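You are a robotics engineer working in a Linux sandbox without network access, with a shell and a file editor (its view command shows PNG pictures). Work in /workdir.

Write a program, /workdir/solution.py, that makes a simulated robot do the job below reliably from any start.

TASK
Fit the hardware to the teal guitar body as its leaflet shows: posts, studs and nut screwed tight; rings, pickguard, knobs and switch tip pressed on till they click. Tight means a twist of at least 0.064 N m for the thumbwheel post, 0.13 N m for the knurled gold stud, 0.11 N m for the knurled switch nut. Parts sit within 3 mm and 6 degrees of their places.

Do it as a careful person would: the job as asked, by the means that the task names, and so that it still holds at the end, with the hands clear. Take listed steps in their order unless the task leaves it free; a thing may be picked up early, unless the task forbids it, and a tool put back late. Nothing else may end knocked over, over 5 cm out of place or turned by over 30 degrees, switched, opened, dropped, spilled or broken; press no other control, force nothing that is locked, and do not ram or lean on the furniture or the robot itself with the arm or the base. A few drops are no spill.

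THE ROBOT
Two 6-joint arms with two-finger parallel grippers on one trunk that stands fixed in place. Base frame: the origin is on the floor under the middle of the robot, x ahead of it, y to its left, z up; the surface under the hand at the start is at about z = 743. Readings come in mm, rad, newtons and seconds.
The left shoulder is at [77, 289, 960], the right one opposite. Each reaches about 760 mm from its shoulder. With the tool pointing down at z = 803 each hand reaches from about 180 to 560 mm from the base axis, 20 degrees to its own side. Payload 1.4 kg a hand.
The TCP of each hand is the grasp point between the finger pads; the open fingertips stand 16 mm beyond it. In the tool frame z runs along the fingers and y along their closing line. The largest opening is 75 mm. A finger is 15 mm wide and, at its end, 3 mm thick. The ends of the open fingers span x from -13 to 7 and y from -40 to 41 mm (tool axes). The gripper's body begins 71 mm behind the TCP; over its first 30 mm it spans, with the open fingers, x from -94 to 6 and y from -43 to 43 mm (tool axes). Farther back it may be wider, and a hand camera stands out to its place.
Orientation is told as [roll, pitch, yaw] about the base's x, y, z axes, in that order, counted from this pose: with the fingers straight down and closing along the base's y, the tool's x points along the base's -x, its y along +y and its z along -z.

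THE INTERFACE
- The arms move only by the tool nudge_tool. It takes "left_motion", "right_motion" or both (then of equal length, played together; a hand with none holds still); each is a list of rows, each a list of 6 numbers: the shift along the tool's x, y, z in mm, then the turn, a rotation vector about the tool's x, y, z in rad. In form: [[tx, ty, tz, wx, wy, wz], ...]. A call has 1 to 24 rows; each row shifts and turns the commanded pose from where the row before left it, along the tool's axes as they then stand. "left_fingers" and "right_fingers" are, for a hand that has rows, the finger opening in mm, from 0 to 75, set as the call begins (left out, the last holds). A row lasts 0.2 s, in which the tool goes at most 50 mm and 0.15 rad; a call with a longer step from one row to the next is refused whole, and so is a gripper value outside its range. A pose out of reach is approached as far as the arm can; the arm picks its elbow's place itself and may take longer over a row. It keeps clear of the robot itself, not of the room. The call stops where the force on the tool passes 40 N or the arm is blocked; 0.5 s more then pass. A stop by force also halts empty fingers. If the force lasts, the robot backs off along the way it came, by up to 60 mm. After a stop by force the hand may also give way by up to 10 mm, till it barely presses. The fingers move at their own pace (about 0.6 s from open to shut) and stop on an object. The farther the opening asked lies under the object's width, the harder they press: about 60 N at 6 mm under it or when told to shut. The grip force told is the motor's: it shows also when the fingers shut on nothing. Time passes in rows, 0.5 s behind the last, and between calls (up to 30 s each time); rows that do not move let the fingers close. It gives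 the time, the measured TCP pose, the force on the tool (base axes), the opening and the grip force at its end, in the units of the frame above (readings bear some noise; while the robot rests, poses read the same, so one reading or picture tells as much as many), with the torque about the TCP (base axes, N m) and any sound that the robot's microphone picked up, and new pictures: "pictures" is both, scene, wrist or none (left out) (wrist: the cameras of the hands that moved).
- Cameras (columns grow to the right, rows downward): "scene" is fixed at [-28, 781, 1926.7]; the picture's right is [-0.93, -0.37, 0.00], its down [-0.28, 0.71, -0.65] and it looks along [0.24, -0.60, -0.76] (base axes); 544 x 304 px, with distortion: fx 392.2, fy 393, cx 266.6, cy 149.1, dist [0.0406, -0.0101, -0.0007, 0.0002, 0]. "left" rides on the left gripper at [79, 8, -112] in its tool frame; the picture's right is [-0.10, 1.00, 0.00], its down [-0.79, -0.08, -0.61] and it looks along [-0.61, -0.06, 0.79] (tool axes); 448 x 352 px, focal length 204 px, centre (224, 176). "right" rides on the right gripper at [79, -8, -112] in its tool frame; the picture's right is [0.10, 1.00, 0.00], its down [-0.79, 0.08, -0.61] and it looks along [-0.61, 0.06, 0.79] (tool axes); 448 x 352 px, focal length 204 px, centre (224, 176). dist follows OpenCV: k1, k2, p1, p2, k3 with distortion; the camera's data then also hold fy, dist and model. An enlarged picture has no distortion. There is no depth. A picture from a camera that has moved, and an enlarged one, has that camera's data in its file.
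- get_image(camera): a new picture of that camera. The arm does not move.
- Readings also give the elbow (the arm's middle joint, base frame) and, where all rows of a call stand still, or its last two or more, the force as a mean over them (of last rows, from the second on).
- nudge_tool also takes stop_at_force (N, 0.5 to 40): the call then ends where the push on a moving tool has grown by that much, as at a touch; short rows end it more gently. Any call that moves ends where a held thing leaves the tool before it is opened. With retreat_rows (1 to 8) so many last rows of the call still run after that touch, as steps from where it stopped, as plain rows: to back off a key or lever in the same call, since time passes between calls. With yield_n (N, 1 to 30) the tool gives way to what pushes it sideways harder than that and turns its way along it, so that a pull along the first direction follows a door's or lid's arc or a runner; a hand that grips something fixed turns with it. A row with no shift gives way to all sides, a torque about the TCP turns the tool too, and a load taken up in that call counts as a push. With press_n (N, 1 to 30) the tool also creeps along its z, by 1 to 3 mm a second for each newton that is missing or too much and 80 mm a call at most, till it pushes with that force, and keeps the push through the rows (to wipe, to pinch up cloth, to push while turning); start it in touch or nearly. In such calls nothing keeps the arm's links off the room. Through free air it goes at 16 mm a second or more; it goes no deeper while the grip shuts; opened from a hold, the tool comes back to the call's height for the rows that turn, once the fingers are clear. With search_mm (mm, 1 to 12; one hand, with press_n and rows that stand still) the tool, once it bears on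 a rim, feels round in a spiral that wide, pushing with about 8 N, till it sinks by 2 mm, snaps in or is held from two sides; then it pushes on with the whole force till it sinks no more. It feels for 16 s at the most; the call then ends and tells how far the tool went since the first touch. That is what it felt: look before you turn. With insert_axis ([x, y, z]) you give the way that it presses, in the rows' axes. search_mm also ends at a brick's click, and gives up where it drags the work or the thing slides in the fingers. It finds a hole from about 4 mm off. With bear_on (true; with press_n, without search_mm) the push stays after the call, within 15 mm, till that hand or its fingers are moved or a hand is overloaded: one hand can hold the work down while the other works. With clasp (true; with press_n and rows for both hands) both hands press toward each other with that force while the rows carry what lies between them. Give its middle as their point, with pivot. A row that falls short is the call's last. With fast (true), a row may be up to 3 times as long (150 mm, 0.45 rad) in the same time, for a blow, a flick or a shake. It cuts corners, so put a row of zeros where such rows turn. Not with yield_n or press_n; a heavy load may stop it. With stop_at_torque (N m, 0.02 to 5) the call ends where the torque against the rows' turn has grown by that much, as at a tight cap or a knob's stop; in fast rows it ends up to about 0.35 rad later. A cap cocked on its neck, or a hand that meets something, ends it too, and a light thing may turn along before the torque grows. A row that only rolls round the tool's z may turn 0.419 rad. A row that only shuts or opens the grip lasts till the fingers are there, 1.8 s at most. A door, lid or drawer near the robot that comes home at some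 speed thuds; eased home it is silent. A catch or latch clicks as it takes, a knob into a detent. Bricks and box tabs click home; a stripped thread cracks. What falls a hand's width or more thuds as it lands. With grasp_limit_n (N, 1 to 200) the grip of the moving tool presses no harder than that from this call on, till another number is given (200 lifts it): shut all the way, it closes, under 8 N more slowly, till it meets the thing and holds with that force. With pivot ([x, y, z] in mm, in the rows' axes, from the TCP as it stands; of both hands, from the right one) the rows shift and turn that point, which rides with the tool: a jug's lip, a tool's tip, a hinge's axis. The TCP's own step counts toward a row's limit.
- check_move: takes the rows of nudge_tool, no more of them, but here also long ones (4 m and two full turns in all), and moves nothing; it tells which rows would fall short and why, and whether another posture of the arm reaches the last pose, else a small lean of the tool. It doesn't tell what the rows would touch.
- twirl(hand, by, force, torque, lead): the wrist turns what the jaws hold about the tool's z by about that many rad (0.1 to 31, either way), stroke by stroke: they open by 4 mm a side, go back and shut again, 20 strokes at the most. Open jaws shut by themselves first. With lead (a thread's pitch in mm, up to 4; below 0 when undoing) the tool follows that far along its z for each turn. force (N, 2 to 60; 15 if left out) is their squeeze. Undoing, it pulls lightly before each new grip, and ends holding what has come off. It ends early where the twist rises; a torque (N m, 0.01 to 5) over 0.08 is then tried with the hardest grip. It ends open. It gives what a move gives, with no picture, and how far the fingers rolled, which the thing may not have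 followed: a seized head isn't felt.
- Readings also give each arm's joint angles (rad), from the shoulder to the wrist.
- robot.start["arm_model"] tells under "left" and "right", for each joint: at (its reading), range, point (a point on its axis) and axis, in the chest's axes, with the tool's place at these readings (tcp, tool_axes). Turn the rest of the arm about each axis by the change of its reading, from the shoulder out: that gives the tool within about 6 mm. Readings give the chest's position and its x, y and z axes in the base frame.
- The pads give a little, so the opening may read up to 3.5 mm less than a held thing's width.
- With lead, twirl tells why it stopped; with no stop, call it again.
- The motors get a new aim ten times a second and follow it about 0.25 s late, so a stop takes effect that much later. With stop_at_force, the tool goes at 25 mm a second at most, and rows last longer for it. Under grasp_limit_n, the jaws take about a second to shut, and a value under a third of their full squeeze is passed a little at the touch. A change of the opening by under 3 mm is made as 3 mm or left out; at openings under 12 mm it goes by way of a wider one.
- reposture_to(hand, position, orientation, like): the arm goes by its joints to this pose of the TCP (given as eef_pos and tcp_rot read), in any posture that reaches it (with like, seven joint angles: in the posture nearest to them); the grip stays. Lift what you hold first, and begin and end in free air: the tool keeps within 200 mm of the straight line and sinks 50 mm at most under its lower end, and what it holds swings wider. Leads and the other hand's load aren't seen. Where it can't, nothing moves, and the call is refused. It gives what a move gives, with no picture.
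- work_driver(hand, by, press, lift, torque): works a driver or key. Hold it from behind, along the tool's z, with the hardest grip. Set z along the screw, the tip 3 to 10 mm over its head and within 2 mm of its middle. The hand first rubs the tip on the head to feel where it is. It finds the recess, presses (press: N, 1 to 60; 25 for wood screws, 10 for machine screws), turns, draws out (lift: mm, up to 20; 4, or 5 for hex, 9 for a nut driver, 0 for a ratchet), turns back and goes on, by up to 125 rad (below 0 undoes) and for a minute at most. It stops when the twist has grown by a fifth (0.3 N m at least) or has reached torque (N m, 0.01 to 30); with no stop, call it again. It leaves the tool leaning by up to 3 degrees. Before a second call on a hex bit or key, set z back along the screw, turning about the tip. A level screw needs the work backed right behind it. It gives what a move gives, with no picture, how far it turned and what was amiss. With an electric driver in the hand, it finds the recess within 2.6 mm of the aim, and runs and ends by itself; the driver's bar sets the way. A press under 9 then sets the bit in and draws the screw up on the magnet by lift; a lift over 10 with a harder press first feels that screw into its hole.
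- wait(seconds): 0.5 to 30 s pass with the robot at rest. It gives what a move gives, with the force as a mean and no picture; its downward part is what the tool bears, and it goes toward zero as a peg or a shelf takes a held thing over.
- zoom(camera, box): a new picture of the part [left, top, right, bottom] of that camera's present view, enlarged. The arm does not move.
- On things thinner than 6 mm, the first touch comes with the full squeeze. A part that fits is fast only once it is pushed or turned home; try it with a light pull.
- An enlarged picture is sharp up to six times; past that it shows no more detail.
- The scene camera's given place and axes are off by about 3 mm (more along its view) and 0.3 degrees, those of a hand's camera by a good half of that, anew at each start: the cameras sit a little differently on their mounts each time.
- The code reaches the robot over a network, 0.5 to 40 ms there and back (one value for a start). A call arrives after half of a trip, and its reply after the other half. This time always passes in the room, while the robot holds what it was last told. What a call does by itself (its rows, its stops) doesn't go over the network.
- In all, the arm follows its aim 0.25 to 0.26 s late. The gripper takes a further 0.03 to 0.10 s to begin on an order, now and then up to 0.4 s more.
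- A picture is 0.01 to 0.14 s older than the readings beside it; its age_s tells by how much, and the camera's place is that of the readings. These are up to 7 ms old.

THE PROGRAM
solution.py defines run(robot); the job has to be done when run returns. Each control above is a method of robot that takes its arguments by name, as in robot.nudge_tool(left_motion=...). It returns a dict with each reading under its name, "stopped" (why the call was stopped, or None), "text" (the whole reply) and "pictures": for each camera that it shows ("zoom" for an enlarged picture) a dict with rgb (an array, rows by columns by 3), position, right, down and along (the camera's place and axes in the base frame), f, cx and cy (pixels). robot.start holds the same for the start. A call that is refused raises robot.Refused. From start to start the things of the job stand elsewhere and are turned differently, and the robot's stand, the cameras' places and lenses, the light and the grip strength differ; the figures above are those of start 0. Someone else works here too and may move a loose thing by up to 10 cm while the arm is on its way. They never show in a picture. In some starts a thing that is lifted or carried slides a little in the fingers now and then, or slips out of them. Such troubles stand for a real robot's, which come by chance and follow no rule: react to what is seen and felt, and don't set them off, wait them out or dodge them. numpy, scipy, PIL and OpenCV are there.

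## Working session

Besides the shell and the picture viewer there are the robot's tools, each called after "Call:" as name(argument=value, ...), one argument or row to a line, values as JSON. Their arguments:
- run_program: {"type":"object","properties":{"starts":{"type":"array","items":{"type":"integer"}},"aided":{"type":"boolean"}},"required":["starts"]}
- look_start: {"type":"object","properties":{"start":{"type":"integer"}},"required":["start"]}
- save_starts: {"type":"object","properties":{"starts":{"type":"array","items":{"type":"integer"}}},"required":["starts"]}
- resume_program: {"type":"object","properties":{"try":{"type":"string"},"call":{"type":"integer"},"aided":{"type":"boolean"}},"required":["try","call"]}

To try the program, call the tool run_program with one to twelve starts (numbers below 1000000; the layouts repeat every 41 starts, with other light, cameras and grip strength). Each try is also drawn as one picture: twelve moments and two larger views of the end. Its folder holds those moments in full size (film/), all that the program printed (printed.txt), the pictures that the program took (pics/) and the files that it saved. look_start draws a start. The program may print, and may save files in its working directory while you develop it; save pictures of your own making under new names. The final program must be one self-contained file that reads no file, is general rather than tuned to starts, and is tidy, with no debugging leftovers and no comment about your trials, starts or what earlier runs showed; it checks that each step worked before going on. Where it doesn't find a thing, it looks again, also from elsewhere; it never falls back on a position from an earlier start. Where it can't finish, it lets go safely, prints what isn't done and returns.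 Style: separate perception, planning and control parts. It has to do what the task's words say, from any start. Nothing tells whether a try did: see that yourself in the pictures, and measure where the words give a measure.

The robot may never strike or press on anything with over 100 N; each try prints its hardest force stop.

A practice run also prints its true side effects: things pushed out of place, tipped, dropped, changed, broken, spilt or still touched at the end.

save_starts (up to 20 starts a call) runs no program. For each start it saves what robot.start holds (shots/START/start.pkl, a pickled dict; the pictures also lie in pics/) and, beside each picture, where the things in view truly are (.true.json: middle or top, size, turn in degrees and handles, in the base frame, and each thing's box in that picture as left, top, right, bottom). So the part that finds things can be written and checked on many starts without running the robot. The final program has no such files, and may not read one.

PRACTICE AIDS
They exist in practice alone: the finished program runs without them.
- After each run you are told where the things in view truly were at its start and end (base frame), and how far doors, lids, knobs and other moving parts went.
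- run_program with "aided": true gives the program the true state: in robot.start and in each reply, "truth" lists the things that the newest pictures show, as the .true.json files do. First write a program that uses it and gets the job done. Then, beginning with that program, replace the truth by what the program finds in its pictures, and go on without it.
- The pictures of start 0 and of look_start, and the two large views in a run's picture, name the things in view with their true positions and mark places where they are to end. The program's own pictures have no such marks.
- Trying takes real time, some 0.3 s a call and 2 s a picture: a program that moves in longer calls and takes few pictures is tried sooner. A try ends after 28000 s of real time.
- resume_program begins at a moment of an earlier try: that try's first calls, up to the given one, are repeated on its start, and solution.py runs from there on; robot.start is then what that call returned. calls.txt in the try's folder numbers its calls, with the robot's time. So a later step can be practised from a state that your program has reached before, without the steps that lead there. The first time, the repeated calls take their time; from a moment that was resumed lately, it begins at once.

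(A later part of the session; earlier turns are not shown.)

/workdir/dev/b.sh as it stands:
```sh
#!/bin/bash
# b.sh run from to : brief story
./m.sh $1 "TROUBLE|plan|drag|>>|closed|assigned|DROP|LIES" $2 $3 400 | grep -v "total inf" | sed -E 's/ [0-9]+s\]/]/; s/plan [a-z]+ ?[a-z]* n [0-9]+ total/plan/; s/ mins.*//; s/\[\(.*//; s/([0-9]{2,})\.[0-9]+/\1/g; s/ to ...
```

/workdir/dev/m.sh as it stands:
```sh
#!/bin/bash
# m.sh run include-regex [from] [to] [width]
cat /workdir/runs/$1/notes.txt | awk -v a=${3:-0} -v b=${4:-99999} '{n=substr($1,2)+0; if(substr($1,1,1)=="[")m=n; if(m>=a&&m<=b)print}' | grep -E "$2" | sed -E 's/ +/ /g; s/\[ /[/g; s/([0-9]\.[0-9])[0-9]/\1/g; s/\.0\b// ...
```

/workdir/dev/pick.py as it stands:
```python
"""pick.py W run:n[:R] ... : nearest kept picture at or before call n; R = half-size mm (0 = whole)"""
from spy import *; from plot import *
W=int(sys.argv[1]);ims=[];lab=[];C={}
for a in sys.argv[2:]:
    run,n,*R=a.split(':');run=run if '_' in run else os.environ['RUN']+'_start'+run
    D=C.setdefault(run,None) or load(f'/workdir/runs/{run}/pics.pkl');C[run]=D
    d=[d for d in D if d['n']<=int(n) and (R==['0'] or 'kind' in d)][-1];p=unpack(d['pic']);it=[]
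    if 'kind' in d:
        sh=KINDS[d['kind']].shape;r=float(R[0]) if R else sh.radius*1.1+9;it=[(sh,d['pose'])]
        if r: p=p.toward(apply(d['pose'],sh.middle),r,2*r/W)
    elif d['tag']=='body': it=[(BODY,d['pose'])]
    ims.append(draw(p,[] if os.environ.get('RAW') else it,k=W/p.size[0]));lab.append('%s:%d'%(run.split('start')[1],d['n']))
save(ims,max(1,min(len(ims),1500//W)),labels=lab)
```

Call:
run_program(
  starts=[237,240,245,208,218,219,222,206,210,212,214,216],
)

```text
start 237: the program ran to its end; ended at 2473 s after 2087 calls; force stops 0; side effects: none; picture: runs/044_start237/film.png
truly, at the start (base frame, mm): cream humbucker middle [338.0, -671.0, 751.0], turned -60.0 degrees; silver humbucker middle [307.0, -515.0, 751.0], turned 146.0 degrees; black humbucker middle [328.0, -594.0, 751.0], turned -82.0 degrees; saddle bridge middle [344.0, 62.0, 746.0], turned 63.0 degrees; gold tailpiece middle [686.0, 64.0, 747.0], turned -118.0 degrees; round switch plate middle [499.0, -536.0, 741.0], turned -167.0 degrees; thumbwheel post middle [306.0, 244.0, 755.0], turned -73.0 degrees; knurled gold stud middle [393.0, 137.0, 753.0], turned 83.0 degrees; knurled gold stud middle [454.0, 54.0, 753.0], turned 97.0 degrees; pickup ring middle [691.0, -548.0, 744.0], turned -93.0 degrees; pickup ring middle [426.0, -556.0, 744.0], turned 32.0 degrees; pickup ring middle [444.0, -661.0, 744.0], turned -77.0 degrees; cream pickguard middle [591.0, -583.0, 755.0], turned -87.0 degrees; amber volume knob middle [317.0, 179.0, 748.0], turned -107.0 degrees; amber volume knob middle [570.0, 114.0, 748.0], turned 83.0 degrees; black tone knob middle [388.0, 247.0, 748.0], turned 86.0 degrees
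truly, at the end (base frame, mm): cream humbucker middle [470.0, -332.0, 784.0], turned -90.0 degrees; silver humbucker middle [471.0, -276.0, 784.0], turned 90.0 degrees; black humbucker middle [470.0, -220.0, 784.0], turned -90.0 degrees; saddle bridge middle [469.0, -174.0, 800.0], turned -90.0 degrees; gold tailpiece middle [469.0, -126.0, 792.0], turned -91.0 degrees; round switch plate middle [554.0, -391.0, 786.0], turned 14.0 degrees; thumbwheel post middle [507.0, -174.0, 791.0], turned 102.0 degrees; thumbwheel post middle [433.0, -174.0, 791.0], turned 167.0 degrees; knurled gold stud middle [511.0, -126.0, 788.0], turned -5.0 degrees; knurled gold stud middle [429.0, -126.0, 788.0], turned -85.0 degrees; pickup ring middle [470.0, -276.0, 789.0], turned -90.0 degrees; pickup ring middle [470.0, -220.0, 789.0], turned 90.0 degrees; pickup ring middle [470.0, -332.0, 789.0], turned -90.0 degrees; cream pickguard middle [398.0, -306.0, 793.0], turned -90.0 degrees; amber volume knob middle [344.0, -156.0, 796.0], turned -137.0 degrees; amber volume knob middle [372.0, -202.0, 796.0], turned 127.0 degrees

start 240: the program ran to its end; ended at 2471 s after 2043 calls; force stops 0; side effects: none; picture: runs/044_start240/film.png
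truly, at the start (base frame, mm): cream humbucker middle [315.0, -648.0, 751.0], turned -121.0 degrees; silver humbucker middle [367.0, -470.0, 751.0], turned 166.0 degrees; black humbucker middle [361.0, -563.0, 751.0], turned 98.0 degrees; saddle bridge middle [743.0, 73.0, 746.0], turned 9.0 degrees; gold tailpiece middle [571.0, 181.0, 747.0], turned -27.0 degrees; round switch plate middle [463.0, -548.0, 741.0], turned -82.0 degrees; thumbwheel post middle [682.0, 79.0, 755.0], turned -15.0 degrees; thumbwheel post middle [600.0, 327.0, 755.0], turned 161.0 degrees; knurled gold stud middle [345.0, 130.0, 753.0], turned 17.0 degrees; knurled gold stud middle [374.0, 224.0, 753.0], turned -18.0 degrees; pickup ring middle [502.0, -644.0, 744.0], turned 177.0 degrees; pickup ring middle [714.0, -536.0, 744.0], turned -113.0 degrees; pickup ring middle [671.0, -646.0, 744.0], turned 41.0 degrees; cream pickguard middle [586.0, -515.0, 755.0], turned -90.0 degrees; amber volume knob middle [322.0, 221.0, 748.0], turned -59.0 degrees; amber volume knob middle [375.0, 270.0, 748.0], turned 9.0 degrees
truly, at the end (base frame, mm): cream humbucker middle [470.0, -282.0, 784.0], turned -90.0 degrees; silver humbucker middle [469.0, -226.0, 784.0], turned 90.0 degrees; black humbucker middle [470.0, -169.0, 784.0], turned 90.0 degrees; saddle bridge middle [470.0, -123.0, 800.0], turned 90.0 degrees; gold tailpiece middle [469.0, -76.0, 792.0], turned 90.0 degrees; round switch plate middle [554.0, -341.0, 786.0], turned 113.0 degrees; thumbwheel post middle [507.0, -124.0, 791.0], turned -62.0 degrees; thumbwheel post middle [433.0, -124.0, 791.0], turned 117.0 degrees; knurled gold stud middle [429.0, -76.0, 788.0], turned -175.0 degrees; knurled gold stud middle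 [511.0, -76.0, 788.0], turned 8.0 degrees; pickup ring middle [470.0, -226.0, 789.0], turned 90.0 degrees; pickup ring middle [470.0, -170.0, 789.0], turned -90.0 degrees; pickup ring middle [470.0, -282.0, 789.0], turned 90.0 degrees; cream pickguard middle [398.0, -256.0, 793.0], turned -90.0 degrees; amber volume knob middle [372.0, -152.0, 796.0], turned -91.0 degrees; amber volume knob middle [344.0, -106.0, 796.0], turned -9.0 degrees
Trying again: the bridge cannot be put there as it is held.
Trying again: the fingers do not get round the pickguard.

start 245: the program ran to its end; ended at 2778 s after 2388 calls; force stops 0; side effects: none; picture: runs/044_start245/film.png
truly, at the start (base frame, mm): cream humbucker middle [380.0, -571.0, 751.0], turned -46.0 degrees; silver humbucker middle [762.0, -498.0, 751.0], turned 20.0 degrees; black humbucker middle [411.0, -470.0, 751.0], turned -67.0 degrees; saddle bridge middle [625.0, 197.0, 746.0], turned -161.0 degrees; gold tailpiece middle [712.0, 187.0, 747.0], turned 20.0 degrees; round switch plate middle [596.0, -552.0, 749.0], turned 10.0 degrees; thumbwheel post middle [659.0, 278.0, 755.0], turned 83.0 degrees; thumbwheel post middle [380.0, 238.0, 755.0], turned -61.0 degrees; knurled gold stud middle [541.0, 297.0, 753.0], turned -22.0 degrees; knurled gold stud middle [338.0, 209.0, 753.0], turned -142.0 degrees; pickup ring middle [528.0, -414.0, 744.0], turned -94.0 degrees; pickup ring middle [537.0, -487.0, 744.0], turned -88.0 degrees; pickup ring middle [554.0, -591.0, 744.0], turned 142.0 degrees; cream pickguard middle [636.0, -465.0, 755.0], turned -90.0 degrees; amber volume knob middle [484.0, 385.0, 748.0], turned 120.0 degrees; amber volume knob middle [453.0,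 186.0, 748.0], turned -93.0 degrees
truly, at the end (base frame, mm): cream humbucker middle [519.0, -232.0, 784.0], turned -90.0 degrees; silver humbucker middle [519.0, -175.0, 784.0], turned 90.0 degrees; black humbucker middle [519.0, -120.0, 784.0], turned -90.0 degrees; saddle bridge middle [520.0, -74.0, 800.0], turned -90.0 degrees; gold tailpiece middle [520.0, -27.0, 792.0], turned 90.0 degrees; round switch plate middle [605.0, -291.0, 786.0], turned -176.0 degrees; thumbwheel post middle [483.0, -74.0, 791.0], turned 10.0 degrees; thumbwheel post middle [557.0, -74.0, 791.0], turned -44.0 degrees; knurled gold stud middle [561.0, -26.0, 788.0], turned 2.0 degrees; knurled gold stud middle [479.0, -26.0, 788.0], turned -60.0 degrees; pickup ring middle [520.0, -120.0, 789.0], turned -90.0 degrees; pickup ring middle [520.0, -176.0, 789.0], turned -90.0 degrees; pickup ring middle [520.0, -232.0, 789.0], turned 90.0 degrees; cream pickguard middle [448.0, -206.0, 793.0], turned -90.0 degrees; amber volume knob middle [394.0, -56.0, 796.0], turned 60.0 degrees; amber volume knob middle [422.0, -102.0, 796.0], turned 11.0 degrees
Trying again: the bridge is not where it was.
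Trying again: the silver humbucker is not where it was.
Trying again: the silver humbucker is not where it was.
Trying again: the switch plate sticks on its way down.

start 208: the program ran to its end; ended at 3101 s after 2810 calls; force stops 0; side effects: none; picture: runs/044_start208/film.png
truly, at the start (base frame, mm): cream humbucker middle [367.0, -425.0, 751.0], turned -159.0 degrees; silver humbucker middle [328.0, -274.0, 751.0], turned -164.0 degrees; black humbucker middle [352.0, -349.0, 751.0], turned -86.0 degrees; saddle bridge middle [390.0, 349.0, 746.0], turned 168.0 degrees; gold tailpiece middle [621.0, 333.0, 747.0], turned 13.0 degrees; round switch plate middle [514.0, -428.0, 741.0], turned 80.0 degrees; thumbwheel post middle [433.0, 309.0, 755.0], turned 36.0 degrees; thumbwheel post middle [437.0, 369.0, 748.0], turned -149.0 degrees; knurled gold stud middle [743.0, 290.0, 753.0], turned 179.0 degrees; knurled gold stud middle [520.0, 325.0, 753.0], turned -50.0 degrees; pickup ring middle [697.0, -297.0, 744.0], turned 161.0 degrees; pickup ring middle [471.0, -305.0, 744.0], turned 143.0 degrees; pickup ring middle [530.0, -451.0, 746.0], turned -171.0 degrees; cream pickguard middle [580.0, -311.0, 755.0], turned -92.0 degrees; amber volume knob middle [330.0, 303.0, 748.0], turned 110.0 degrees; amber volume knob middle [709.0, 340.0, 748.0], turned -143.0 degrees
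truly, at the end (base frame, mm): cream humbucker middle [471.0, -82.0, 784.0], turned -90.0 degrees; silver humbucker middle [469.0, -26.0, 784.0], turned 90.0 degrees; black humbucker middle [469.0, 29.0, 784.0], turned -90.0 degrees; saddle bridge middle [469.0, 76.0, 800.0], turned 90.0 degrees; gold tailpiece middle [469.0, 124.0, 792.0], turned -91.0 degrees; thumbwheel post middle [507.0, 76.0, 791.0], turned -31.0 degrees; thumbwheel post middle [433.0, 76.0, 791.0], turned -163.0 degrees; knurled gold stud middle [511.0, 124.0, 788.0], turned 102.0 degrees; knurled gold stud middle [429.0, 124.0, 788.0], turned 0.0 degrees; pickup ring middle [466.0, -319.0, 763.0], turned 91.0 degrees; pickup ring middle [470.0, 30.0, 789.0], turned 90.0 degrees; pickup ring middle [470.0, -26.0, 789.0], turned -90.0 degrees; cream pickguard middle [580.0, -311.0, 755.0], turned -92.0 degrees; amber volume knob middle [330.0, 303.0, 748.0], turned 110.0 degrees; amber volume knob middle [709.0, 340.0, 748.0], turned -143.0 degrees; black tone knob middle [405.0, 503.0, 748.0], turned 136.0 degrees
Trying again: the pickup ring is not where it was.
Trying again: the pickup ring is not where it was.
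Trying again: the pickup ring is not where it was.
Trying again: the pickup ring is not where it was.
Trying again: a pickup ring is nowhere to be seen.
Trying again: a pickup ring is nowhere to be seen.
Trying again: a pickup ring is nowhere to be seen.
Trying again: a pickup ring is nowhere to be seen.
Trying again: a pickup ring is nowhere to be seen.
Trying again: a pickup ring is nowhere to be seen.
Trying again: a pickup ring is nowhere to be seen.

start 218: the program ran to its end; ended at 2178 s after 1817 calls; force stops 0; side effects: none; picture: runs/044_start218/film.png
truly, at the start (base frame, mm): cream humbucker middle [684.0, -343.0, 751.0], turned -154.0 degrees; silver humbucker middle [272.0, -403.0, 751.0], turned -123.0 degrees; black humbucker middle [230.0, -523.0, 751.0], turned 151.0 degrees; saddle bridge middle [478.0, 215.0, 746.0], turned -37.0 degrees; gold tailpiece middle [585.0, 198.0, 747.0], turned 95.0 degrees; round switch plate middle [540.0, -382.0, 741.0], turned -53.0 degrees; thumbwheel post middle [381.0, 392.0, 755.0], turned 88.0 degrees; thumbwheel post middle [558.0, 304.0, 755.0], turned -63.0 degrees; knurled gold stud middle [484.0, 366.0, 753.0], turned 39.0 degrees; knurled gold stud middle [182.0, 193.0, 753.0], turned -18.0 degrees; pickup ring middle [381.0, -372.0, 744.0], turned -102.0 degrees; pickup ring middle [375.0, -446.0, 744.0], turned -90.0 degrees; pickup ring middle [415.0, -537.0, 744.0], turned 38.0 degrees; cream pickguard middle [485.0, -415.0, 755.0], turned -91.0 degrees; amber volume knob middle [490.0, 302.0, 748.0], turned -67.0 degrees; amber volume knob middle [259.0, 395.0, 748.0], turned 119.0 degrees
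truly, at the end (base frame, mm): cream humbucker middle [370.0, -182.0, 784.0], turned -90.0 degrees; silver humbucker middle [370.0, -126.0, 784.0], turned -90.0 degrees; black humbucker middle [370.0, -70.0, 784.0], turned 90.0 degrees; saddle bridge middle [370.0, -23.0, 800.0], turned -90.0 degrees; gold tailpiece middle [369.0, 24.0, 792.0], turned -91.0 degrees; round switch plate middle [454.0, -242.0, 786.0], turned -29.0 degrees; thumbwheel post middle [333.0, -24.0, 791.0], turned -179.0 degrees; thumbwheel post middle [407.0, -24.0, 791.0], turned 105.0 degrees; knurled gold stud middle [411.0, 24.0, 788.0], turned 38.0 degrees; knurled gold stud middle [329.0, 24.0, 788.0], turned -3.0 degrees; pickup ring middle [370.0, -70.0, 789.0], turned -90.0 degrees; pickup ring middle [370.0, -126.0, 789.0], turned -90.0 degrees; pickup ring middle [370.0, -182.0, 789.0], turned 90.0 degrees; cream pickguard middle [298.0, -156.0, 793.0], turned -90.0 degrees; amber volume knob middle [272.0, -52.0, 796.0], turned 64.0 degrees; amber volume knob middle [244.0, -6.0, 796.0], turned 118.0 degrees
Trying again: a pose is out of the left arm's reach.
Trying again: the bridge is not where it was.

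start 219: the program ran to its end; ended at 2470 s after 2263 calls; force stops 0; side effects: none; picture: runs/044_start219/film.png
truly, at the start (base frame, mm): cream humbucker middle [359.0, -653.0, 751.0], turned 24.0 degrees; silver humbucker middle [339.0, -462.0, 751.0], turned 70.0 degrees; black humbucker middle [361.0, -564.0, 751.0], turned -84.0 degrees; saddle bridge middle [562.0, 231.0, 746.0], turned 175.0 degrees; gold tailpiece middle [362.0, 81.0, 747.0], turned 63.0 degrees; round switch plate middle [549.0, -468.0, 746.0], turned -174.0 degrees; thumbwheel post middle [353.0, 168.0, 755.0], turned 137.0 degrees; thumbwheel post middle [397.0, 192.0, 755.0], turned -70.0 degrees; knurled gold stud middle [592.0, 93.0, 753.0], turned 173.0 degrees; knurled gold stud middle [690.0, 130.0, 753.0], turned -72.0 degrees; pickup ring middle [446.0, -484.0, 744.0], turned 102.0 degrees; pickup ring middle [687.0, -570.0, 744.0], turned -24.0 degrees; pickup ring middle [477.0, -606.0, 744.0], turned -140.0 degrees; cream pickguard middle [586.0, -515.0, 755.0], turned -90.0 degrees; amber volume knob middle [399.0, 261.0, 748.0], turned -166.0 degrees; amber volume knob middle [601.0, 137.0, 748.0], turned -127.0 degrees
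truly, at the end (base frame, mm): cream humbucker middle [469.0, -282.0, 784.0], turned 90.0 degrees; silver humbucker middle [469.0, -226.0, 784.0], turned 90.0 degrees; black humbucker middle [469.0, -170.0, 784.0], turned -90.0 degrees; saddle bridge middle [470.0, -124.0, 800.0], turned -90.0 degrees; gold tailpiece middle [469.0, -76.0, 792.0], turned -91.0 degrees; round switch plate middle [553.0, -341.0, 786.0], turned -62.0 degrees; thumbwheel post middle [507.0, -124.0, 791.0], turned 121.0 degrees; thumbwheel post middle [433.0, -124.0, 791.0], turned -42.0 degrees; knurled gold stud middle [429.0, -76.0, 788.0], turned 139.0 degrees; knurled gold stud middle [511.0, -76.0, 788.0], turned -131.0 degrees; pickup ring middle [470.0, -170.0, 789.0], turned 90.0 degrees; pickup ring middle [469.0, -282.0, 789.0], turned 90.0 degrees; pickup ring middle [469.0, -226.0, 789.0], turned -90.0 degrees; cream pickguard middle [397.0, -256.0, 793.0], turned -90.0 degrees; amber volume knob middle [344.0, -106.0, 796.0], turned -16.0 degrees; amber volume knob middle [372.0, -152.0, 796.0], turned 67.0 degrees
Trying again: the gold stud does not go in.

start 222: the program ran to its end; ended at 2319 s after 1974 calls; force stops 0; side effects: none; picture: runs/044_start222/film.png
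truly, at the start (base frame, mm): cream humbucker middle [299.0, -565.0, 751.0], turned -100.0 degrees; silver humbucker middle [328.0, -410.0, 751.0], turned -12.0 degrees; black humbucker middle [302.0, -505.0, 751.0], turned -89.0 degrees; saddle bridge middle [622.0, 268.0, 746.0], turned 80.0 degrees; gold tailpiece middle [575.0, 174.0, 747.0], turned 4.0 degrees; round switch plate middle [566.0, -459.0, 752.0], turned 161.0 degrees; thumbwheel post middle [513.0, 116.0, 755.0], turned 82.0 degrees; knurled gold stud middle [281.0, 296.0, 753.0], turned -167.0 degrees; knurled gold stud middle [256.0, 130.0, 753.0], turned 0.0 degrees; pickup ring middle [425.0, -422.0, 744.0], turned -90.0 degrees; pickup ring middle [710.0, -444.0, 744.0], turned -177.0 degrees; pickup ring middle [421.0, -520.0, 744.0], turned 37.0 degrees; cream pickguard middle [536.0, -465.0, 755.0], turned -90.0 degrees; amber volume knob middle [316.0, 352.0, 748.0], turned 64.0 degrees; amber volume knob middle [507.0, 281.0, 748.0], turned -100.0 degrees; black tone knob middle [730.0, 143.0, 748.0], turned 177.0 degrees
truly, at the end (base frame, mm): cream humbucker middle [420.0, -232.0, 784.0], turned -90.0 degrees; silver humbucker middle [420.0, -176.0, 784.0], turned -90.0 degrees; black humbucker middle [420.0, -120.0, 784.0], turned -90.0 degrees; saddle bridge middle [419.0, -73.0, 800.0], turned 90.0 degrees; gold tailpiece middle [419.0, -26.0, 792.0], turned -91.0 degrees; round switch plate middle [504.0, -291.0, 786.0], turned 66.0 degrees; thumbwheel post middle [457.0, -74.0, 791.0], turned -156.0 degrees; thumbwheel post middle [383.0, -74.0, 791.0], turned 177.0 degrees; knurled gold stud middle [461.0, -26.0, 788.0], turned -111.0 degrees; knurled gold stud middle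 [379.0, -26.0, 788.0], turned 8.0 degrees; pickup ring middle [420.0, -120.0, 789.0], turned -90.0 degrees; pickup ring middle [420.0, -232.0, 789.0], turned -90.0 degrees; pickup ring middle [420.0, -176.0, 789.0], turned 90.0 degrees; cream pickguard middle [348.0, -206.0, 793.0], turned -90.0 degrees; amber volume knob middle [294.0, -56.0, 796.0], turned 155.0 degrees; amber volume knob middle [322.0, -102.0, 796.0], turned 6.0 degrees
Trying again: the left arm: stopped in row 11 (left hand): the held thing left the tool; the commanded pose is now the measured one.
Trying again: the switch plate is not where it was.
Trying again: the fingers missed the switch nut.

start 206: the program ran to its end; ended at 2111 s after 1809 calls; force stops 0; side effects: none; picture: runs/044_start206/film.png
truly, at the start (base frame, mm): cream humbucker middle [285.0, -396.0, 751.0], turned -24.0 degrees; saddle bridge middle [438.0, 449.0, 746.0], turned -37.0 degrees; gold tailpiece middle [509.0, 235.0, 747.0], turned -4.0 degrees; round switch plate middle [331.0, -551.0, 741.0], turned 112.0 degrees; thumbwheel post middle [645.0, 172.0, 755.0], turned 111.0 degrees; thumbwheel post middle [574.0, 322.0, 755.0], turned -165.0 degrees; knurled gold stud middle [556.0, 190.0, 753.0], turned 143.0 degrees; pickup ring middle [383.0, -381.0, 744.0], turned -89.0 degrees; pickup ring middle [336.0, -484.0, 744.0], turned -80.0 degrees; pickup ring middle [620.0, -440.0, 744.0], turned -59.0 degrees; cream pickguard middle [483.0, -435.0, 755.0], turned -92.0 degrees; amber volume knob middle [493.0, 350.0, 748.0], turned -143.0 degrees; amber volume knob middle [229.0, 249.0, 748.0], turned 37.0 degrees; black tone knob middle [237.0, 366.0, 748.0], turned 84.0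 degrees; black tone knob middle [270.0, 196.0, 748.0], turned 168.0 degrees; knurled switch nut middle [452.0, 220.0, 743.0], turned 74.0 degrees
truly, at the end (base frame, mm): cream humbucker middle [370.0, -182.0, 784.0], turned -90.0 degrees; silver humbucker middle [369.0, -126.0, 784.0], turned -90.0 degrees; black humbucker middle [369.0, -70.0, 784.0], turned 90.0 degrees; saddle bridge middle [369.0, -24.0, 800.0], turned -90.0 degrees; gold tailpiece middle [369.0, 24.0, 792.0], turned -91.0 degrees; round switch plate middle [454.0, -241.0, 786.0], turned -104.0 degrees; thumbwheel post middle [407.0, -23.0, 791.0], turned 156.0 degrees; thumbwheel post middle [333.0, -24.0, 791.0], turned -8.0 degrees; knurled gold stud middle [328.0, 24.0, 788.0], turned 22.0 degrees; knurled gold stud middle [410.0, 25.0, 788.0], turned -116.0 degrees; pickup ring middle [370.0, -70.0, 789.0], turned -90.0 degrees; pickup ring middle [370.0, -126.0, 789.0], turned -90.0 degrees; pickup ring middle [370.0, -182.0, 789.0], turned -90.0 degrees; cream pickguard middle [298.0, -156.0, 793.0], turned -90.0 degrees; amber volume knob middle [272.0, -52.0, 796.0], turned 81.0 degrees; black tone knob middle [271.0, 48.0, 796.0], turned 118.0 degrees
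Trying again: the left arm: stopped in row 5 (left hand): the held thing left the tool; the commanded pose is now the measured one.
Trying again: the amber knob is not where it was.
Trying again: the fingers missed the switch plate.

start 210: the program ran to its end; ended at 2011 s after 1779 calls; force stops 0; side effects: none; picture: runs/044_start210/film.png
truly, at the start (base frame, mm): cream humbucker middle [264.0, -410.0, 751.0], turned -88.0 degrees; silver humbucker middle [229.0, -262.0, 751.0], turned -99.0 degrees; black humbucker middle [232.0, -336.0, 751.0], turned -101.0 degrees; saddle bridge middle [534.0, 341.0, 746.0], turned 4.0 degrees; gold tailpiece middle [661.0, 331.0, 747.0], turned 17.0 degrees; round switch plate middle [623.0, -274.0, 741.0], turned -34.0 degrees; thumbwheel post middle [468.0, 333.0, 755.0], turned -131.0 degrees; thumbwheel post middle [265.0, 500.0, 755.0], turned 126.0 degrees; knurled gold stud middle [423.0, 355.0, 753.0], turned 34.0 degrees; knurled gold stud middle [301.0, 445.0, 753.0], turned -105.0 degrees; pickup ring middle [335.0, -260.0, 744.0], turned -91.0 degrees; pickup ring middle [361.0, -350.0, 744.0], turned -179.0 degrees; pickup ring middle [395.0, -461.0, 744.0], turned -77.0 degrees; cream pickguard middle [486.0, -315.0, 755.0], turned -90.0 degrees; amber volume knob middle [211.0, 309.0, 748.0], turned 98.0 degrees; amber volume knob middle [213.0, 454.0, 748.0], turned -161.0 degrees
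truly, at the end (base frame, mm): cream humbucker middle [370.0, -82.0, 784.0], turned -90.0 degrees; silver humbucker middle [369.0, -26.0, 784.0], turned -90.0 degrees; black humbucker middle [369.0, 30.0, 784.0], turned -90.0 degrees; saddle bridge middle [370.0, 77.0, 800.0], turned -90.0 degrees; gold tailpiece middle [369.0, 125.0, 792.0], turned -90.0 degrees; round switch plate middle [454.0, -141.0, 786.0], turned -109.0 degrees; thumbwheel post middle [407.0, 76.0, 791.0], turned -147.0 degrees; thumbwheel post middle [333.0, 76.0, 791.0], turned -154.0 degrees; knurled gold stud middle [329.0, 124.0, 788.0], turned 24.0 degrees; knurled gold stud middle [411.0, 124.0, 788.0], turned -110.0 degrees; pickup ring middle [370.0, 30.0, 789.0], turned -90.0 degrees; pickup ring middle [370.0, -26.0, 789.0], turned -90.0 degrees; pickup ring middle [370.0, -82.0, 789.0], turned -90.0 degrees; cream pickguard middle [298.0, -55.0, 793.0], turned -90.0 degrees; amber volume knob middle [272.0, 48.0, 796.0], turned 160.0 degrees; amber volume knob middle [244.0, 94.0, 796.0], turned -144.0 degrees
Trying again: the left arm: stopped in row 5 (left hand): the held thing left the tool; the commanded pose is now the measured one.
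Trying again: the fingers missed the switch plate.
Trying again: the switch plate sticks on its way down.
Trying again: a pose is out of the left arm's reach.

start 212: the program ran to its end; ended at 2163 s after 1906 calls; force stops 0; side effects: none; picture: runs/044_start212/film.png
truly, at the start (base frame, mm): cream humbucker middle [368.0, -649.0, 751.0], turned 54.0 degrees; silver humbucker middle [376.0, -468.0, 751.0], turned 115.0 degrees; black humbucker middle [369.0, -568.0, 751.0], turned -103.0 degrees; saddle bridge middle [427.0, 316.0, 746.0], turned 32.0 degrees; gold tailpiece middle [557.0, 256.0, 747.0], turned -172.0 degrees; round switch plate middle [548.0, -509.0, 746.0], turned 15.0 degrees; thumbwheel post middle [634.0, 127.0, 755.0], turned 164.0 degrees; thumbwheel post middle [388.0, 60.0, 755.0], turned -113.0 degrees; knurled gold stud middle [422.0, 203.0, 753.0], turned 24.0 degrees; knurled gold stud middle [557.0, 67.0, 753.0], turned 87.0 degrees; pickup ring middle [475.0, -472.0, 744.0], turned -90.0 degrees; pickup ring middle [490.0, -557.0, 744.0], turned 88.0 degrees; pickup ring middle [474.0, -630.0, 744.0], turned -98.0 degrees; cream pickguard middle [586.0, -515.0, 755.0], turned -90.0 degrees; amber volume knob middle [413.0, 158.0, 748.0], turned 172.0 degrees; amber volume knob middle [625.0, 59.0, 748.0], turned 38.0 degrees
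truly, at the end (base frame, mm): cream humbucker middle [470.0, -281.0, 784.0], turned 90.0 degrees; silver humbucker middle [469.0, -226.0, 784.0], turned 90.0 degrees; black humbucker middle [469.0, -169.0, 784.0], turned -90.0 degrees; saddle bridge middle [470.0, -124.0, 800.0], turned -90.0 degrees; gold tailpiece middle [468.0, -75.0, 792.0], turned -91.0 degrees; round switch plate middle [553.0, -341.0, 786.0], turned 120.0 degrees; thumbwheel post middle [432.0, -124.0, 791.0], turned 121.0 degrees; thumbwheel post middle [506.0, -124.0, 791.0], turned 41.0 degrees; knurled gold stud middle [510.0, -76.0, 788.0], turned 46.0 degrees; knurled gold stud middle [428.0, -76.0, 788.0], turned 52.0 degrees; pickup ring middle [470.0, -170.0, 789.0], turned -90.0 degrees; pickup ring middle [470.0, -226.0, 789.0], turned 90.0 degrees; pickup ring middle [470.0, -282.0, 789.0], turned 90.0 degrees; cream pickguard middle [398.0, -256.0, 793.0], turned -90.0 degrees; amber volume knob middle [372.0, -152.0, 796.0], turned 159.0 degrees; amber volume knob middle [343.0, -106.0, 796.0], turned -7.0 degrees
Trying again: the fingers do not get round the pickguard.

start 214: the program ran to its end; ended at 2691 s after 2272 calls; force stops 0; side effects: none; picture: runs/044_start214/film.png
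truly, at the start (base frame, mm): cream humbucker middle [362.0, -646.0, 751.0], turned -83.0 degrees; silver humbucker middle [329.0, -469.0, 751.0], turned -108.0 degrees; black humbucker middle [353.0, -570.0, 751.0], turned -110.0 degrees; saddle bridge middle [599.0, 160.0, 746.0], turned -4.0 degrees; gold tailpiece middle [688.0, 92.0, 747.0], turned -112.0 degrees; round switch plate middle [628.0, -584.0, 746.0], turned 147.0 degrees; thumbwheel post middle [686.0, 153.0, 755.0], turned -68.0 degrees; thumbwheel post middle [683.0, 262.0, 755.0], turned -153.0 degrees; knurled gold stud middle [556.0, 75.0, 753.0], turned 158.0 degrees; knurled gold stud middle [363.0, 76.0, 753.0], turned 13.0 degrees; pickup ring middle [474.0, -487.0, 744.0], turned -81.0 degrees; pickup ring middle [712.0, -631.0, 744.0], turned 145.0 degrees; pickup ring middle [487.0, -611.0, 744.0], turned 82.0 degrees; cream pickguard middle [587.0, -518.0, 755.0], turned -95.0 degrees; amber volume knob middle [583.0, 307.0, 748.0], turned -14.0 degrees; amber volume knob middle [331.0, 186.0, 748.0], turned 46.0 degrees
truly, at the end (base frame, mm): cream humbucker middle [469.0, -281.0, 784.0], turned -90.0 degrees; silver humbucker middle [470.0, -225.0, 784.0], turned -90.0 degrees; black humbucker middle [470.0, -170.0, 784.0], turned -90.0 degrees; saddle bridge middle [469.0, -124.0, 800.0], turned -90.0 degrees; gold tailpiece middle [469.0, -75.0, 792.0], turned -91.0 degrees; round switch plate middle [554.0, -342.0, 786.0], turned 134.0 degrees; thumbwheel post middle [507.0, -124.0, 791.0], turned -98.0 degrees; thumbwheel post middle [433.0, -124.0, 791.0], turned -10.0 degrees; knurled gold stud middle [510.0, -76.0, 788.0], turned 177.0 degrees; knurled gold stud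 middle [428.0, -76.0, 788.0], turned 35.0 degrees; pickup ring middle [470.0, -170.0, 789.0], turned -90.0 degrees; pickup ring middle [470.0, -282.0, 789.0], turned 90.0 degrees; pickup ring middle [470.0, -226.0, 789.0], turned 90.0 degrees; cream pickguard middle [398.0, -256.0, 793.0], turned -90.0 degrees; amber volume knob middle [344.0, -106.0, 796.0], turned 73.0 degrees; amber volume knob middle [372.0, -152.0, 796.0], turned -46.0 degrees
Trying again: the thumbwheel post is not where it was.
Trying again: the pickup ring does not get to its place.
Trying again: the pickguard cannot be put there as it is held.

start 216: the program ran to its end; ended at 2106 s after 1716 calls; force stops 0; side effects: none; picture: runs/044_start216/film.png
truly, at the start (base frame, mm): cream humbucker middle [258.0, -636.0, 751.0], turned 51.0 degrees; silver humbucker middle [199.0, -441.0, 751.0], turned -91.0 degrees; black humbucker middle [273.0, -501.0, 751.0], turned -96.0 degrees; saddle bridge middle [364.0, 275.0, 746.0], turned 75.0 degrees; gold tailpiece middle [638.0, 145.0, 747.0], turned 107.0 degrees; round switch plate middle [203.0, -500.0, 741.0], turned 174.0 degrees; thumbwheel post middle [438.0, 155.0, 748.0], turned -95.0 degrees; thumbwheel post middle [227.0, 173.0, 755.0], turned 80.0 degrees; knurled gold stud middle [276.0, 300.0, 753.0], turned 101.0 degrees; knurled gold stud middle [328.0, 93.0, 753.0], turned -149.0 degrees; pickup ring middle [374.0, -485.0, 744.0], turned -96.0 degrees; pickup ring middle [388.0, -596.0, 744.0], turned -25.0 degrees; pickup ring middle [605.0, -484.0, 744.0], turned -4.0 degrees; cream pickguard middle [492.0, -516.0, 755.0], turned -84.0 degrees; amber volume knob middle [489.0, 200.0,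 748.0], turned -179.0 degrees; amber volume knob middle [241.0, 258.0, 748.0], turned -95.0 degrees
truly, at the end (base frame, mm): cream humbucker middle [369.0, -282.0, 784.0], turned 90.0 degrees; silver humbucker middle [370.0, -225.0, 784.0], turned -90.0 degrees; black humbucker middle [369.0, -170.0, 784.0], turned -90.0 degrees; saddle bridge middle [369.0, -123.0, 800.0], turned 90.0 degrees; gold tailpiece middle [369.0, -76.0, 792.0], turned 89.0 degrees; round switch plate middle [454.0, -341.0, 786.0], turned 55.0 degrees; thumbwheel post middle [407.0, -124.0, 791.0], turned 116.0 degrees; thumbwheel post middle [333.0, -124.0, 791.0], turned -99.0 degrees; knurled gold stud middle [411.0, -76.0, 788.0], turned 151.0 degrees; knurled gold stud middle [329.0, -76.0, 788.0], turned -114.0 degrees; pickup ring middle [370.0, -170.0, 789.0], turned -90.0 degrees; pickup ring middle [370.0, -282.0, 789.0], turned -90.0 degrees; pickup ring middle [370.0, -226.0, 789.0], turned 90.0 degrees; cream pickguard middle [298.0, -256.0, 793.0], turned -90.0 degrees; amber volume knob middle [244.0, -106.0, 796.0], turned 62.0 degrees; amber volume knob middle [272.0, -152.0, 796.0], turned -94.0 degrees
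```

```bash
cd /workdir/dev; grep -c "CHECKPOINT done" ../runs/044*/notes.txt | sed 's/.*start//' | tr '\n' ' '; grep -E "FAILED|CRASH|leant|cap" ../runs/044*/notes.txt | cut -c1-160 | head; for f in ../runs/044*/notes.txt; do echo -n "$(grep -c snap $f) "; done; echo; tail -qn 1 ../runs/044*/notes.txt | cut -c1-40 | tr '\n' ' '; grep -n "===== 1[01]" ../runs/044_start208/notes.txt; ./b.sh 044_start208 1150 1900 150 | grep -v "assigned [^p]\|assigned pickg" | head -c 5000
```

```text
206/notes.txt:20 208/notes.txt:11 210/notes.txt:20 212/notes.txt:20 214/notes.txt:20 216/notes.txt:20 218/notes.txt:20 219/notes.txt:20 222/notes.txt:20 237/notes.txt:20 240/notes.txt:20 245/notes.txt:20 ../runs/044_start208/notes.txt:SystemError: cap
18 4 18 18 18 18 18 18 18 18 18 17 
[1809 2110s] real 2900 cpu 304 {'zoom':  [2811 3101s] real 4801 cpu 1588 {'zoom': [1779 2011s] real 2713 cpu 243 {'zoom':  [1906 2163s] real 2922 cpu 289 {'zoom':  [2272 2691s] real 3582 cpu 455 {'zoom':  [1716 2106s] real 3074 cpu 404 {'zoom':  [1817 2178s] real 2985 cpu 325 {'zoom':  [2263 2470s] real 3561 cpu 364 {'zoom':  [1974 2319s] real 3016 cpu 309 {'zoom':  [2087 2473s] real 3527 cpu 432 {'zoom':  [2043 2471s] real 3352 cpu 401 {'zoom':  [2388 2778s] real 3697 cpu 376 {'zoom':  1148:[1105 1376s] ===== 10 pickup ring
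1310:[1351 1779s] ===== 11 pickup ring
[1161] assigned pickup ring 0.8 [511 -314 808] 1
[1175] assigned pickup ring 0.7 [459 -323 759] 1.4
[1178] plan 23 pick 3.2 put 2.1 right w 46 tilt -0.1 0.7 side -0.3 -0 lean 1.4 0.4 from [448 -327 763] to [423 -309 766]
[1181] TROUBLE the pickup ring is not where it was 
[1209] assigned pickup ring 0.7 [460 -322 759] 1.3
[1212] plan 22 pick 2.1 put 2.1 right w 46 tilt -0.2 0.7 side -0.2 -0 lean 1.4 0.4 from [448 -326 761] to [423 -309 766]
[1215] TROUBLE the pickup ring is not where it was 
[1259] assigned pickup ring 0.6 [460 -322 760] 1.4
[1266] plan 12 pick 3.3 put 3.4 right w 10 tilt 0.2 0.2 side 0 0 lean 0 0 from [515 -459 741 ] to [332. -370. 740]
[1280] closed 8.2 5.5 16 [0.9 0. 0.1]
[1293] plan 1.4 pick 0.1 put 1.3 right w 46 tilt 0.1 0.1 side -0 0 lean 0 0 from [326 -370 740] to [467 -32 787]
[1300] closed 44 21 52 [-0.2 0.3 0.4]
[1345] >> nudge_tool {'heard': 'snap'}
[1351] plan 23 pick 2.9 put 2.1 right w 46 tilt -0.1 0.7 side -0.3 -0 lean 1.4 0.4 from [448 -327 763] to [423 -309 766]
[1354] TROUBLE the pickup ring is not where it was 
[1398] assigned pickup ring 0.6 [503 -337 811 ] 1
[1586] TROUBLE a pickup ring is nowhere to be seen 
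[1772] assigned pickup ring 0.4 [269 445 738] 0.9
[1772] TROUBLE a pickup ring is nowhere to be seen 
```

```bash
cd /workdir/dev; sed -n 1148,1215p ../runs/044_start208/notes.txt | grep -v settle | sed -E 's/ +/ /g; s/([0-9]\.[0-9][0-9])[0-9]+/\1/g' | cut -c1-200 | head -c 5000; RUN=044 python pick.py 370 208:1140:90 208:1147:90 208:1175:90 208:1178:70 208:1181:70 208:1212:70 208:1215:70 208:1259:70 2>&1 | head -c 600
```

```text
[1105 1376s] ===== 10 pickup ring
[1105 1376s] plan pickup ring n 121 total 15.84 pick 5.15 put 4.66 right w 10.0 tilt 0.61 0.61 side -0.01 0.0 lean 0.01 0.0 from [ 684.73 -309.05 738.14] to 79 [ 472. -324. 740.78] mins [ inf 5.14]
[1108 1385s] attitude [(0.0, 0.95, 255), (0.0, 0.95, 255)]
[1108 1385s] part sup 0.95 hue 1.0 merit 0.95 moved [ 1.91 -0.06 0.7 ] lean 0.01 z 738.84
[1108 1385s] plan pickup ring n 121 total 15.89 pick 5.2 put 4.66 right w 10.0 tilt 0.61 0.61 side -0.0 0.0 lean 0.0 0.0 from [ 686.65 -309.06 738.84] to 79 [ 472. -324. 740.78] mins [ inf 5.14]
[1110 1390s] part sup 0.95 hue 1.0 merit 0.95 moved [-0.16 0.44 0.01] lean 0.01 z 738.85
[1110 1390s] take 12.2 [0.51 1.49 1.28] [-1. 0.2 1.1]
[1113 1393s] part sup 0.93 hue 1.0 merit 0.93 moved [-0.79 0.15 -0.35] lean 0.01 z 738.5
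[1113 1393s] take 0 [ 0.2 0. -0.1] [ 3.5 -0.9 -0.9]
[1114 1394s] closed 8.2 5.5 16.0 [ 2.4 0.08 -0.07]
[1115 1395s] lifted 16 18.72 [ 1.6 -0.6 -1.5]
[1116 1395s] grip sup 0.92 change [-0.81 0.01 1.43 0.3 0.38 0.16] y [ 2.93 40.01 15. ]
[1119 1401s] grip sup 0.94 change [-0.05 -0.04 0.02 -0.06 -0.02 -0.06] y [ 2.87 40.05 15.01]
[1121 1404s] down [ 1.07 0.39 -1.81 0.04 -0.65 -0.08] [-2.55 30.56 -2.28 17.56 1.66 0.85] [ 6.36 14.02 2.77 10.58 8.46 5.89]
[1124 1407s] attitude [(0.0, 0.97, 261), (0.0, 0.97, 262)]
[1124 1407s] part sup 0.97 hue 1.0 merit 0.97 moved [ 1.31 -0.54 -0.06] lean 0.01 z 739.64
[1124 1407s] plan pickup ring n 1 total 1.49 pick 0.03 put 1.46 right w 46.1 tilt 0.09 0.09 side 0.0 0.0 lean 0.0 0.01 from [ 473.41 -325.12 739.64] to 0 [465.8 -29.45 786.03] mins [inf 0.]
[1127 1413s] attitude [(0.0, 0.97, 235), (0.0, 0.96, 234)]
[1127 1413s] part sup 0.96 hue 1.0 merit 0.96 moved [ 0.57 0.63 -0.45] lean 0.01 z 739.19
[1127 1413s] plan pickup ring n 1 total 1.49 pick 0.03 put 1.46 right w 46.1 tilt 0.09 0.09 side 0.0 0.0 lean 0.0 0.01 from [ 473.98 -324.49 739.19] to 0 [465.8 -29.45 786.03] mins [inf 0.]
[1131 1416s] part sup 0.97 hue 0.99 merit 0.97 moved [0.5 0.03 0.71] lean 0.01 z 739.9
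[1131 1416s] take 12.2 [ 1.26 -0.03 2.06] [ 2.5 -0.7 -2.6]
[1138 1421s] part sup 0.2 hue 0.33 merit 0.15 moved [ 2.42 0.59 -0. ] lean 0.02 z 739.9
[1138 1421s] TROUBLE the pickup ring is not where it was [('fit_part', 117), ('set_in', 92), ('fetch', 178), ('take', 109), ('seize', 99), ('straddle', 78), ('sight', 52), ('sight_part', 32), ('adopt'
[1145 1435s] body again 0.7 [ 3.44 1.63 1.7 -0.43 -0.29 -0.05]
[1150 1445s] attitude [(0.2, 0.28, -165), (0.0, 0.18, -216)]
[1150 1445s] part sup 0.28 hue 0.44 merit 0.19 moved [-2.66 1.02 3.33] lean 0.19 z 743.31
[1161 1448s] assigned pickup ring 0.86 [ 511.32 -314.27 808.28] 1.09
[1164 1465s] attitude [(1.1, 0.36, -65), (0.0, 0.17, -92)]
[1164 1465s] part sup 0.36 hue 0.72 merit 0.35 moved [ 14.53 -15.06 -0.27] lean 1.09 z 806.15
[1175 1469s] assigned pickup ring 0.79 [ 459.28 -323.35 759.89] 1.44
[1178 1501s] attitude [(1.4, 0.55, 12), (0.0, 0.1, -249)]
[1178 1501s] part sup 0.55 hue 0.72 merit 0.52 moved [-6.62 -4.3 3.99] lean 1.41 z 763.26
[1178 1501s] plan pickup ring n 121 total inf pick inf put inf left w 46.1 tilt -1.74 3.14 side 0.32 0.0 lean 1.41 0.0 from [ 448.71 -327.46 763.26] to 0 [467.35 -32.93 787.73] mins [ inf 3.01]
[1178 1501s] plan pickup ring n 120 total 23.38 pick 3.28 put 2.12 right w 46.1 tilt -0.18 0.73 side -0.32 -0.0 lean 1.41 0.49 from [ 448.71 -327.46 763.26] to 4 [ 423.8 -309.8 766.12] mins [ inf 3.01
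[1181 1509s] attitude [(1.3, 0.78, 9), (0.0, 0.03, -244)]
[1181 1509s] part sup 0.78 hue 0.72 merit 0.29 moved [13.51 2.06 2.21] lean 1.32 z 765.1
[1181 1509s] TROUBLE the pickup ring is not where it was [('fit_part', 117), ('set_in', 92), ('fetch', 173), ('approach', 198), ('approach', 65), ('sight', 52), ('sight_part', 32), ('adopt', 21)]
[1184 1514s] body again 0.71 [-3.78 -0.52 -1.4 0.25 0.15 0.15]
[1187 1519s] attitude [(1.4, 0.55, 11), (0.0, 0.09, -248)]
[1187 1519s] part sup 0.55 hue 0.72 merit 0.33 moved [-1.25 -5.39 1.06] lean 1.41 z 764.29
[1209 1543s] assigned pickup ring 0.71 [ 460.22 -322.68 759.84] 1.39
[1212 1577s] attitude [(1.4, 0.58, 20), (0.0, 0.08, -254)]
[1212 1577s] part sup 0.58 hue 0.72 merit 0.55 moved [-8.13 -4.15 2.36] lean 1.42 z 761.61
[1212 1577s] plan pickup ring n 121 total inf pick inf put inf left w 46.1 tilt -1.72 3.14 side 0.25 0.0 lean 1.42 0.0 from [ 448.13 -326.68 761.61] to 0 [466.91 -29.13 786.33] mins [ inf 1.91]
[1212 1577s] plan pickup ring n 120 total 22.28 pick 2.18 put 2.12 right w 46.1 tilt -0.2 0.73 side -0.25 -0.0 lean 1.42 0.49 from [ 448.13 -326.68 761.61] to 4 [ 423.8 -309.8 766.12] mins [ inf 1.91]
[1215 1585s] attitude [(1.3, 0.78, 8), (0.0, 0.03, -242)]
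[1215 1585s] part sup 0.78 hue 0.72 merit 0.29 moved [14.13 2.42 2.42] lean 1.32 z 763.62
[1215 1585s] TROUBLE the pickup ring is not where it was [('fit_part', 117), ('set_in', 92), ('fetch', 173), ('approach', 198), ('approach', 65), ('sight', 52), ('sight_part', 32), ('adopt', 21)]
[1220 1595s] body again 0.7 [ 3.52 0.56 1.19 -0.07 -0.09 -0.1 
```

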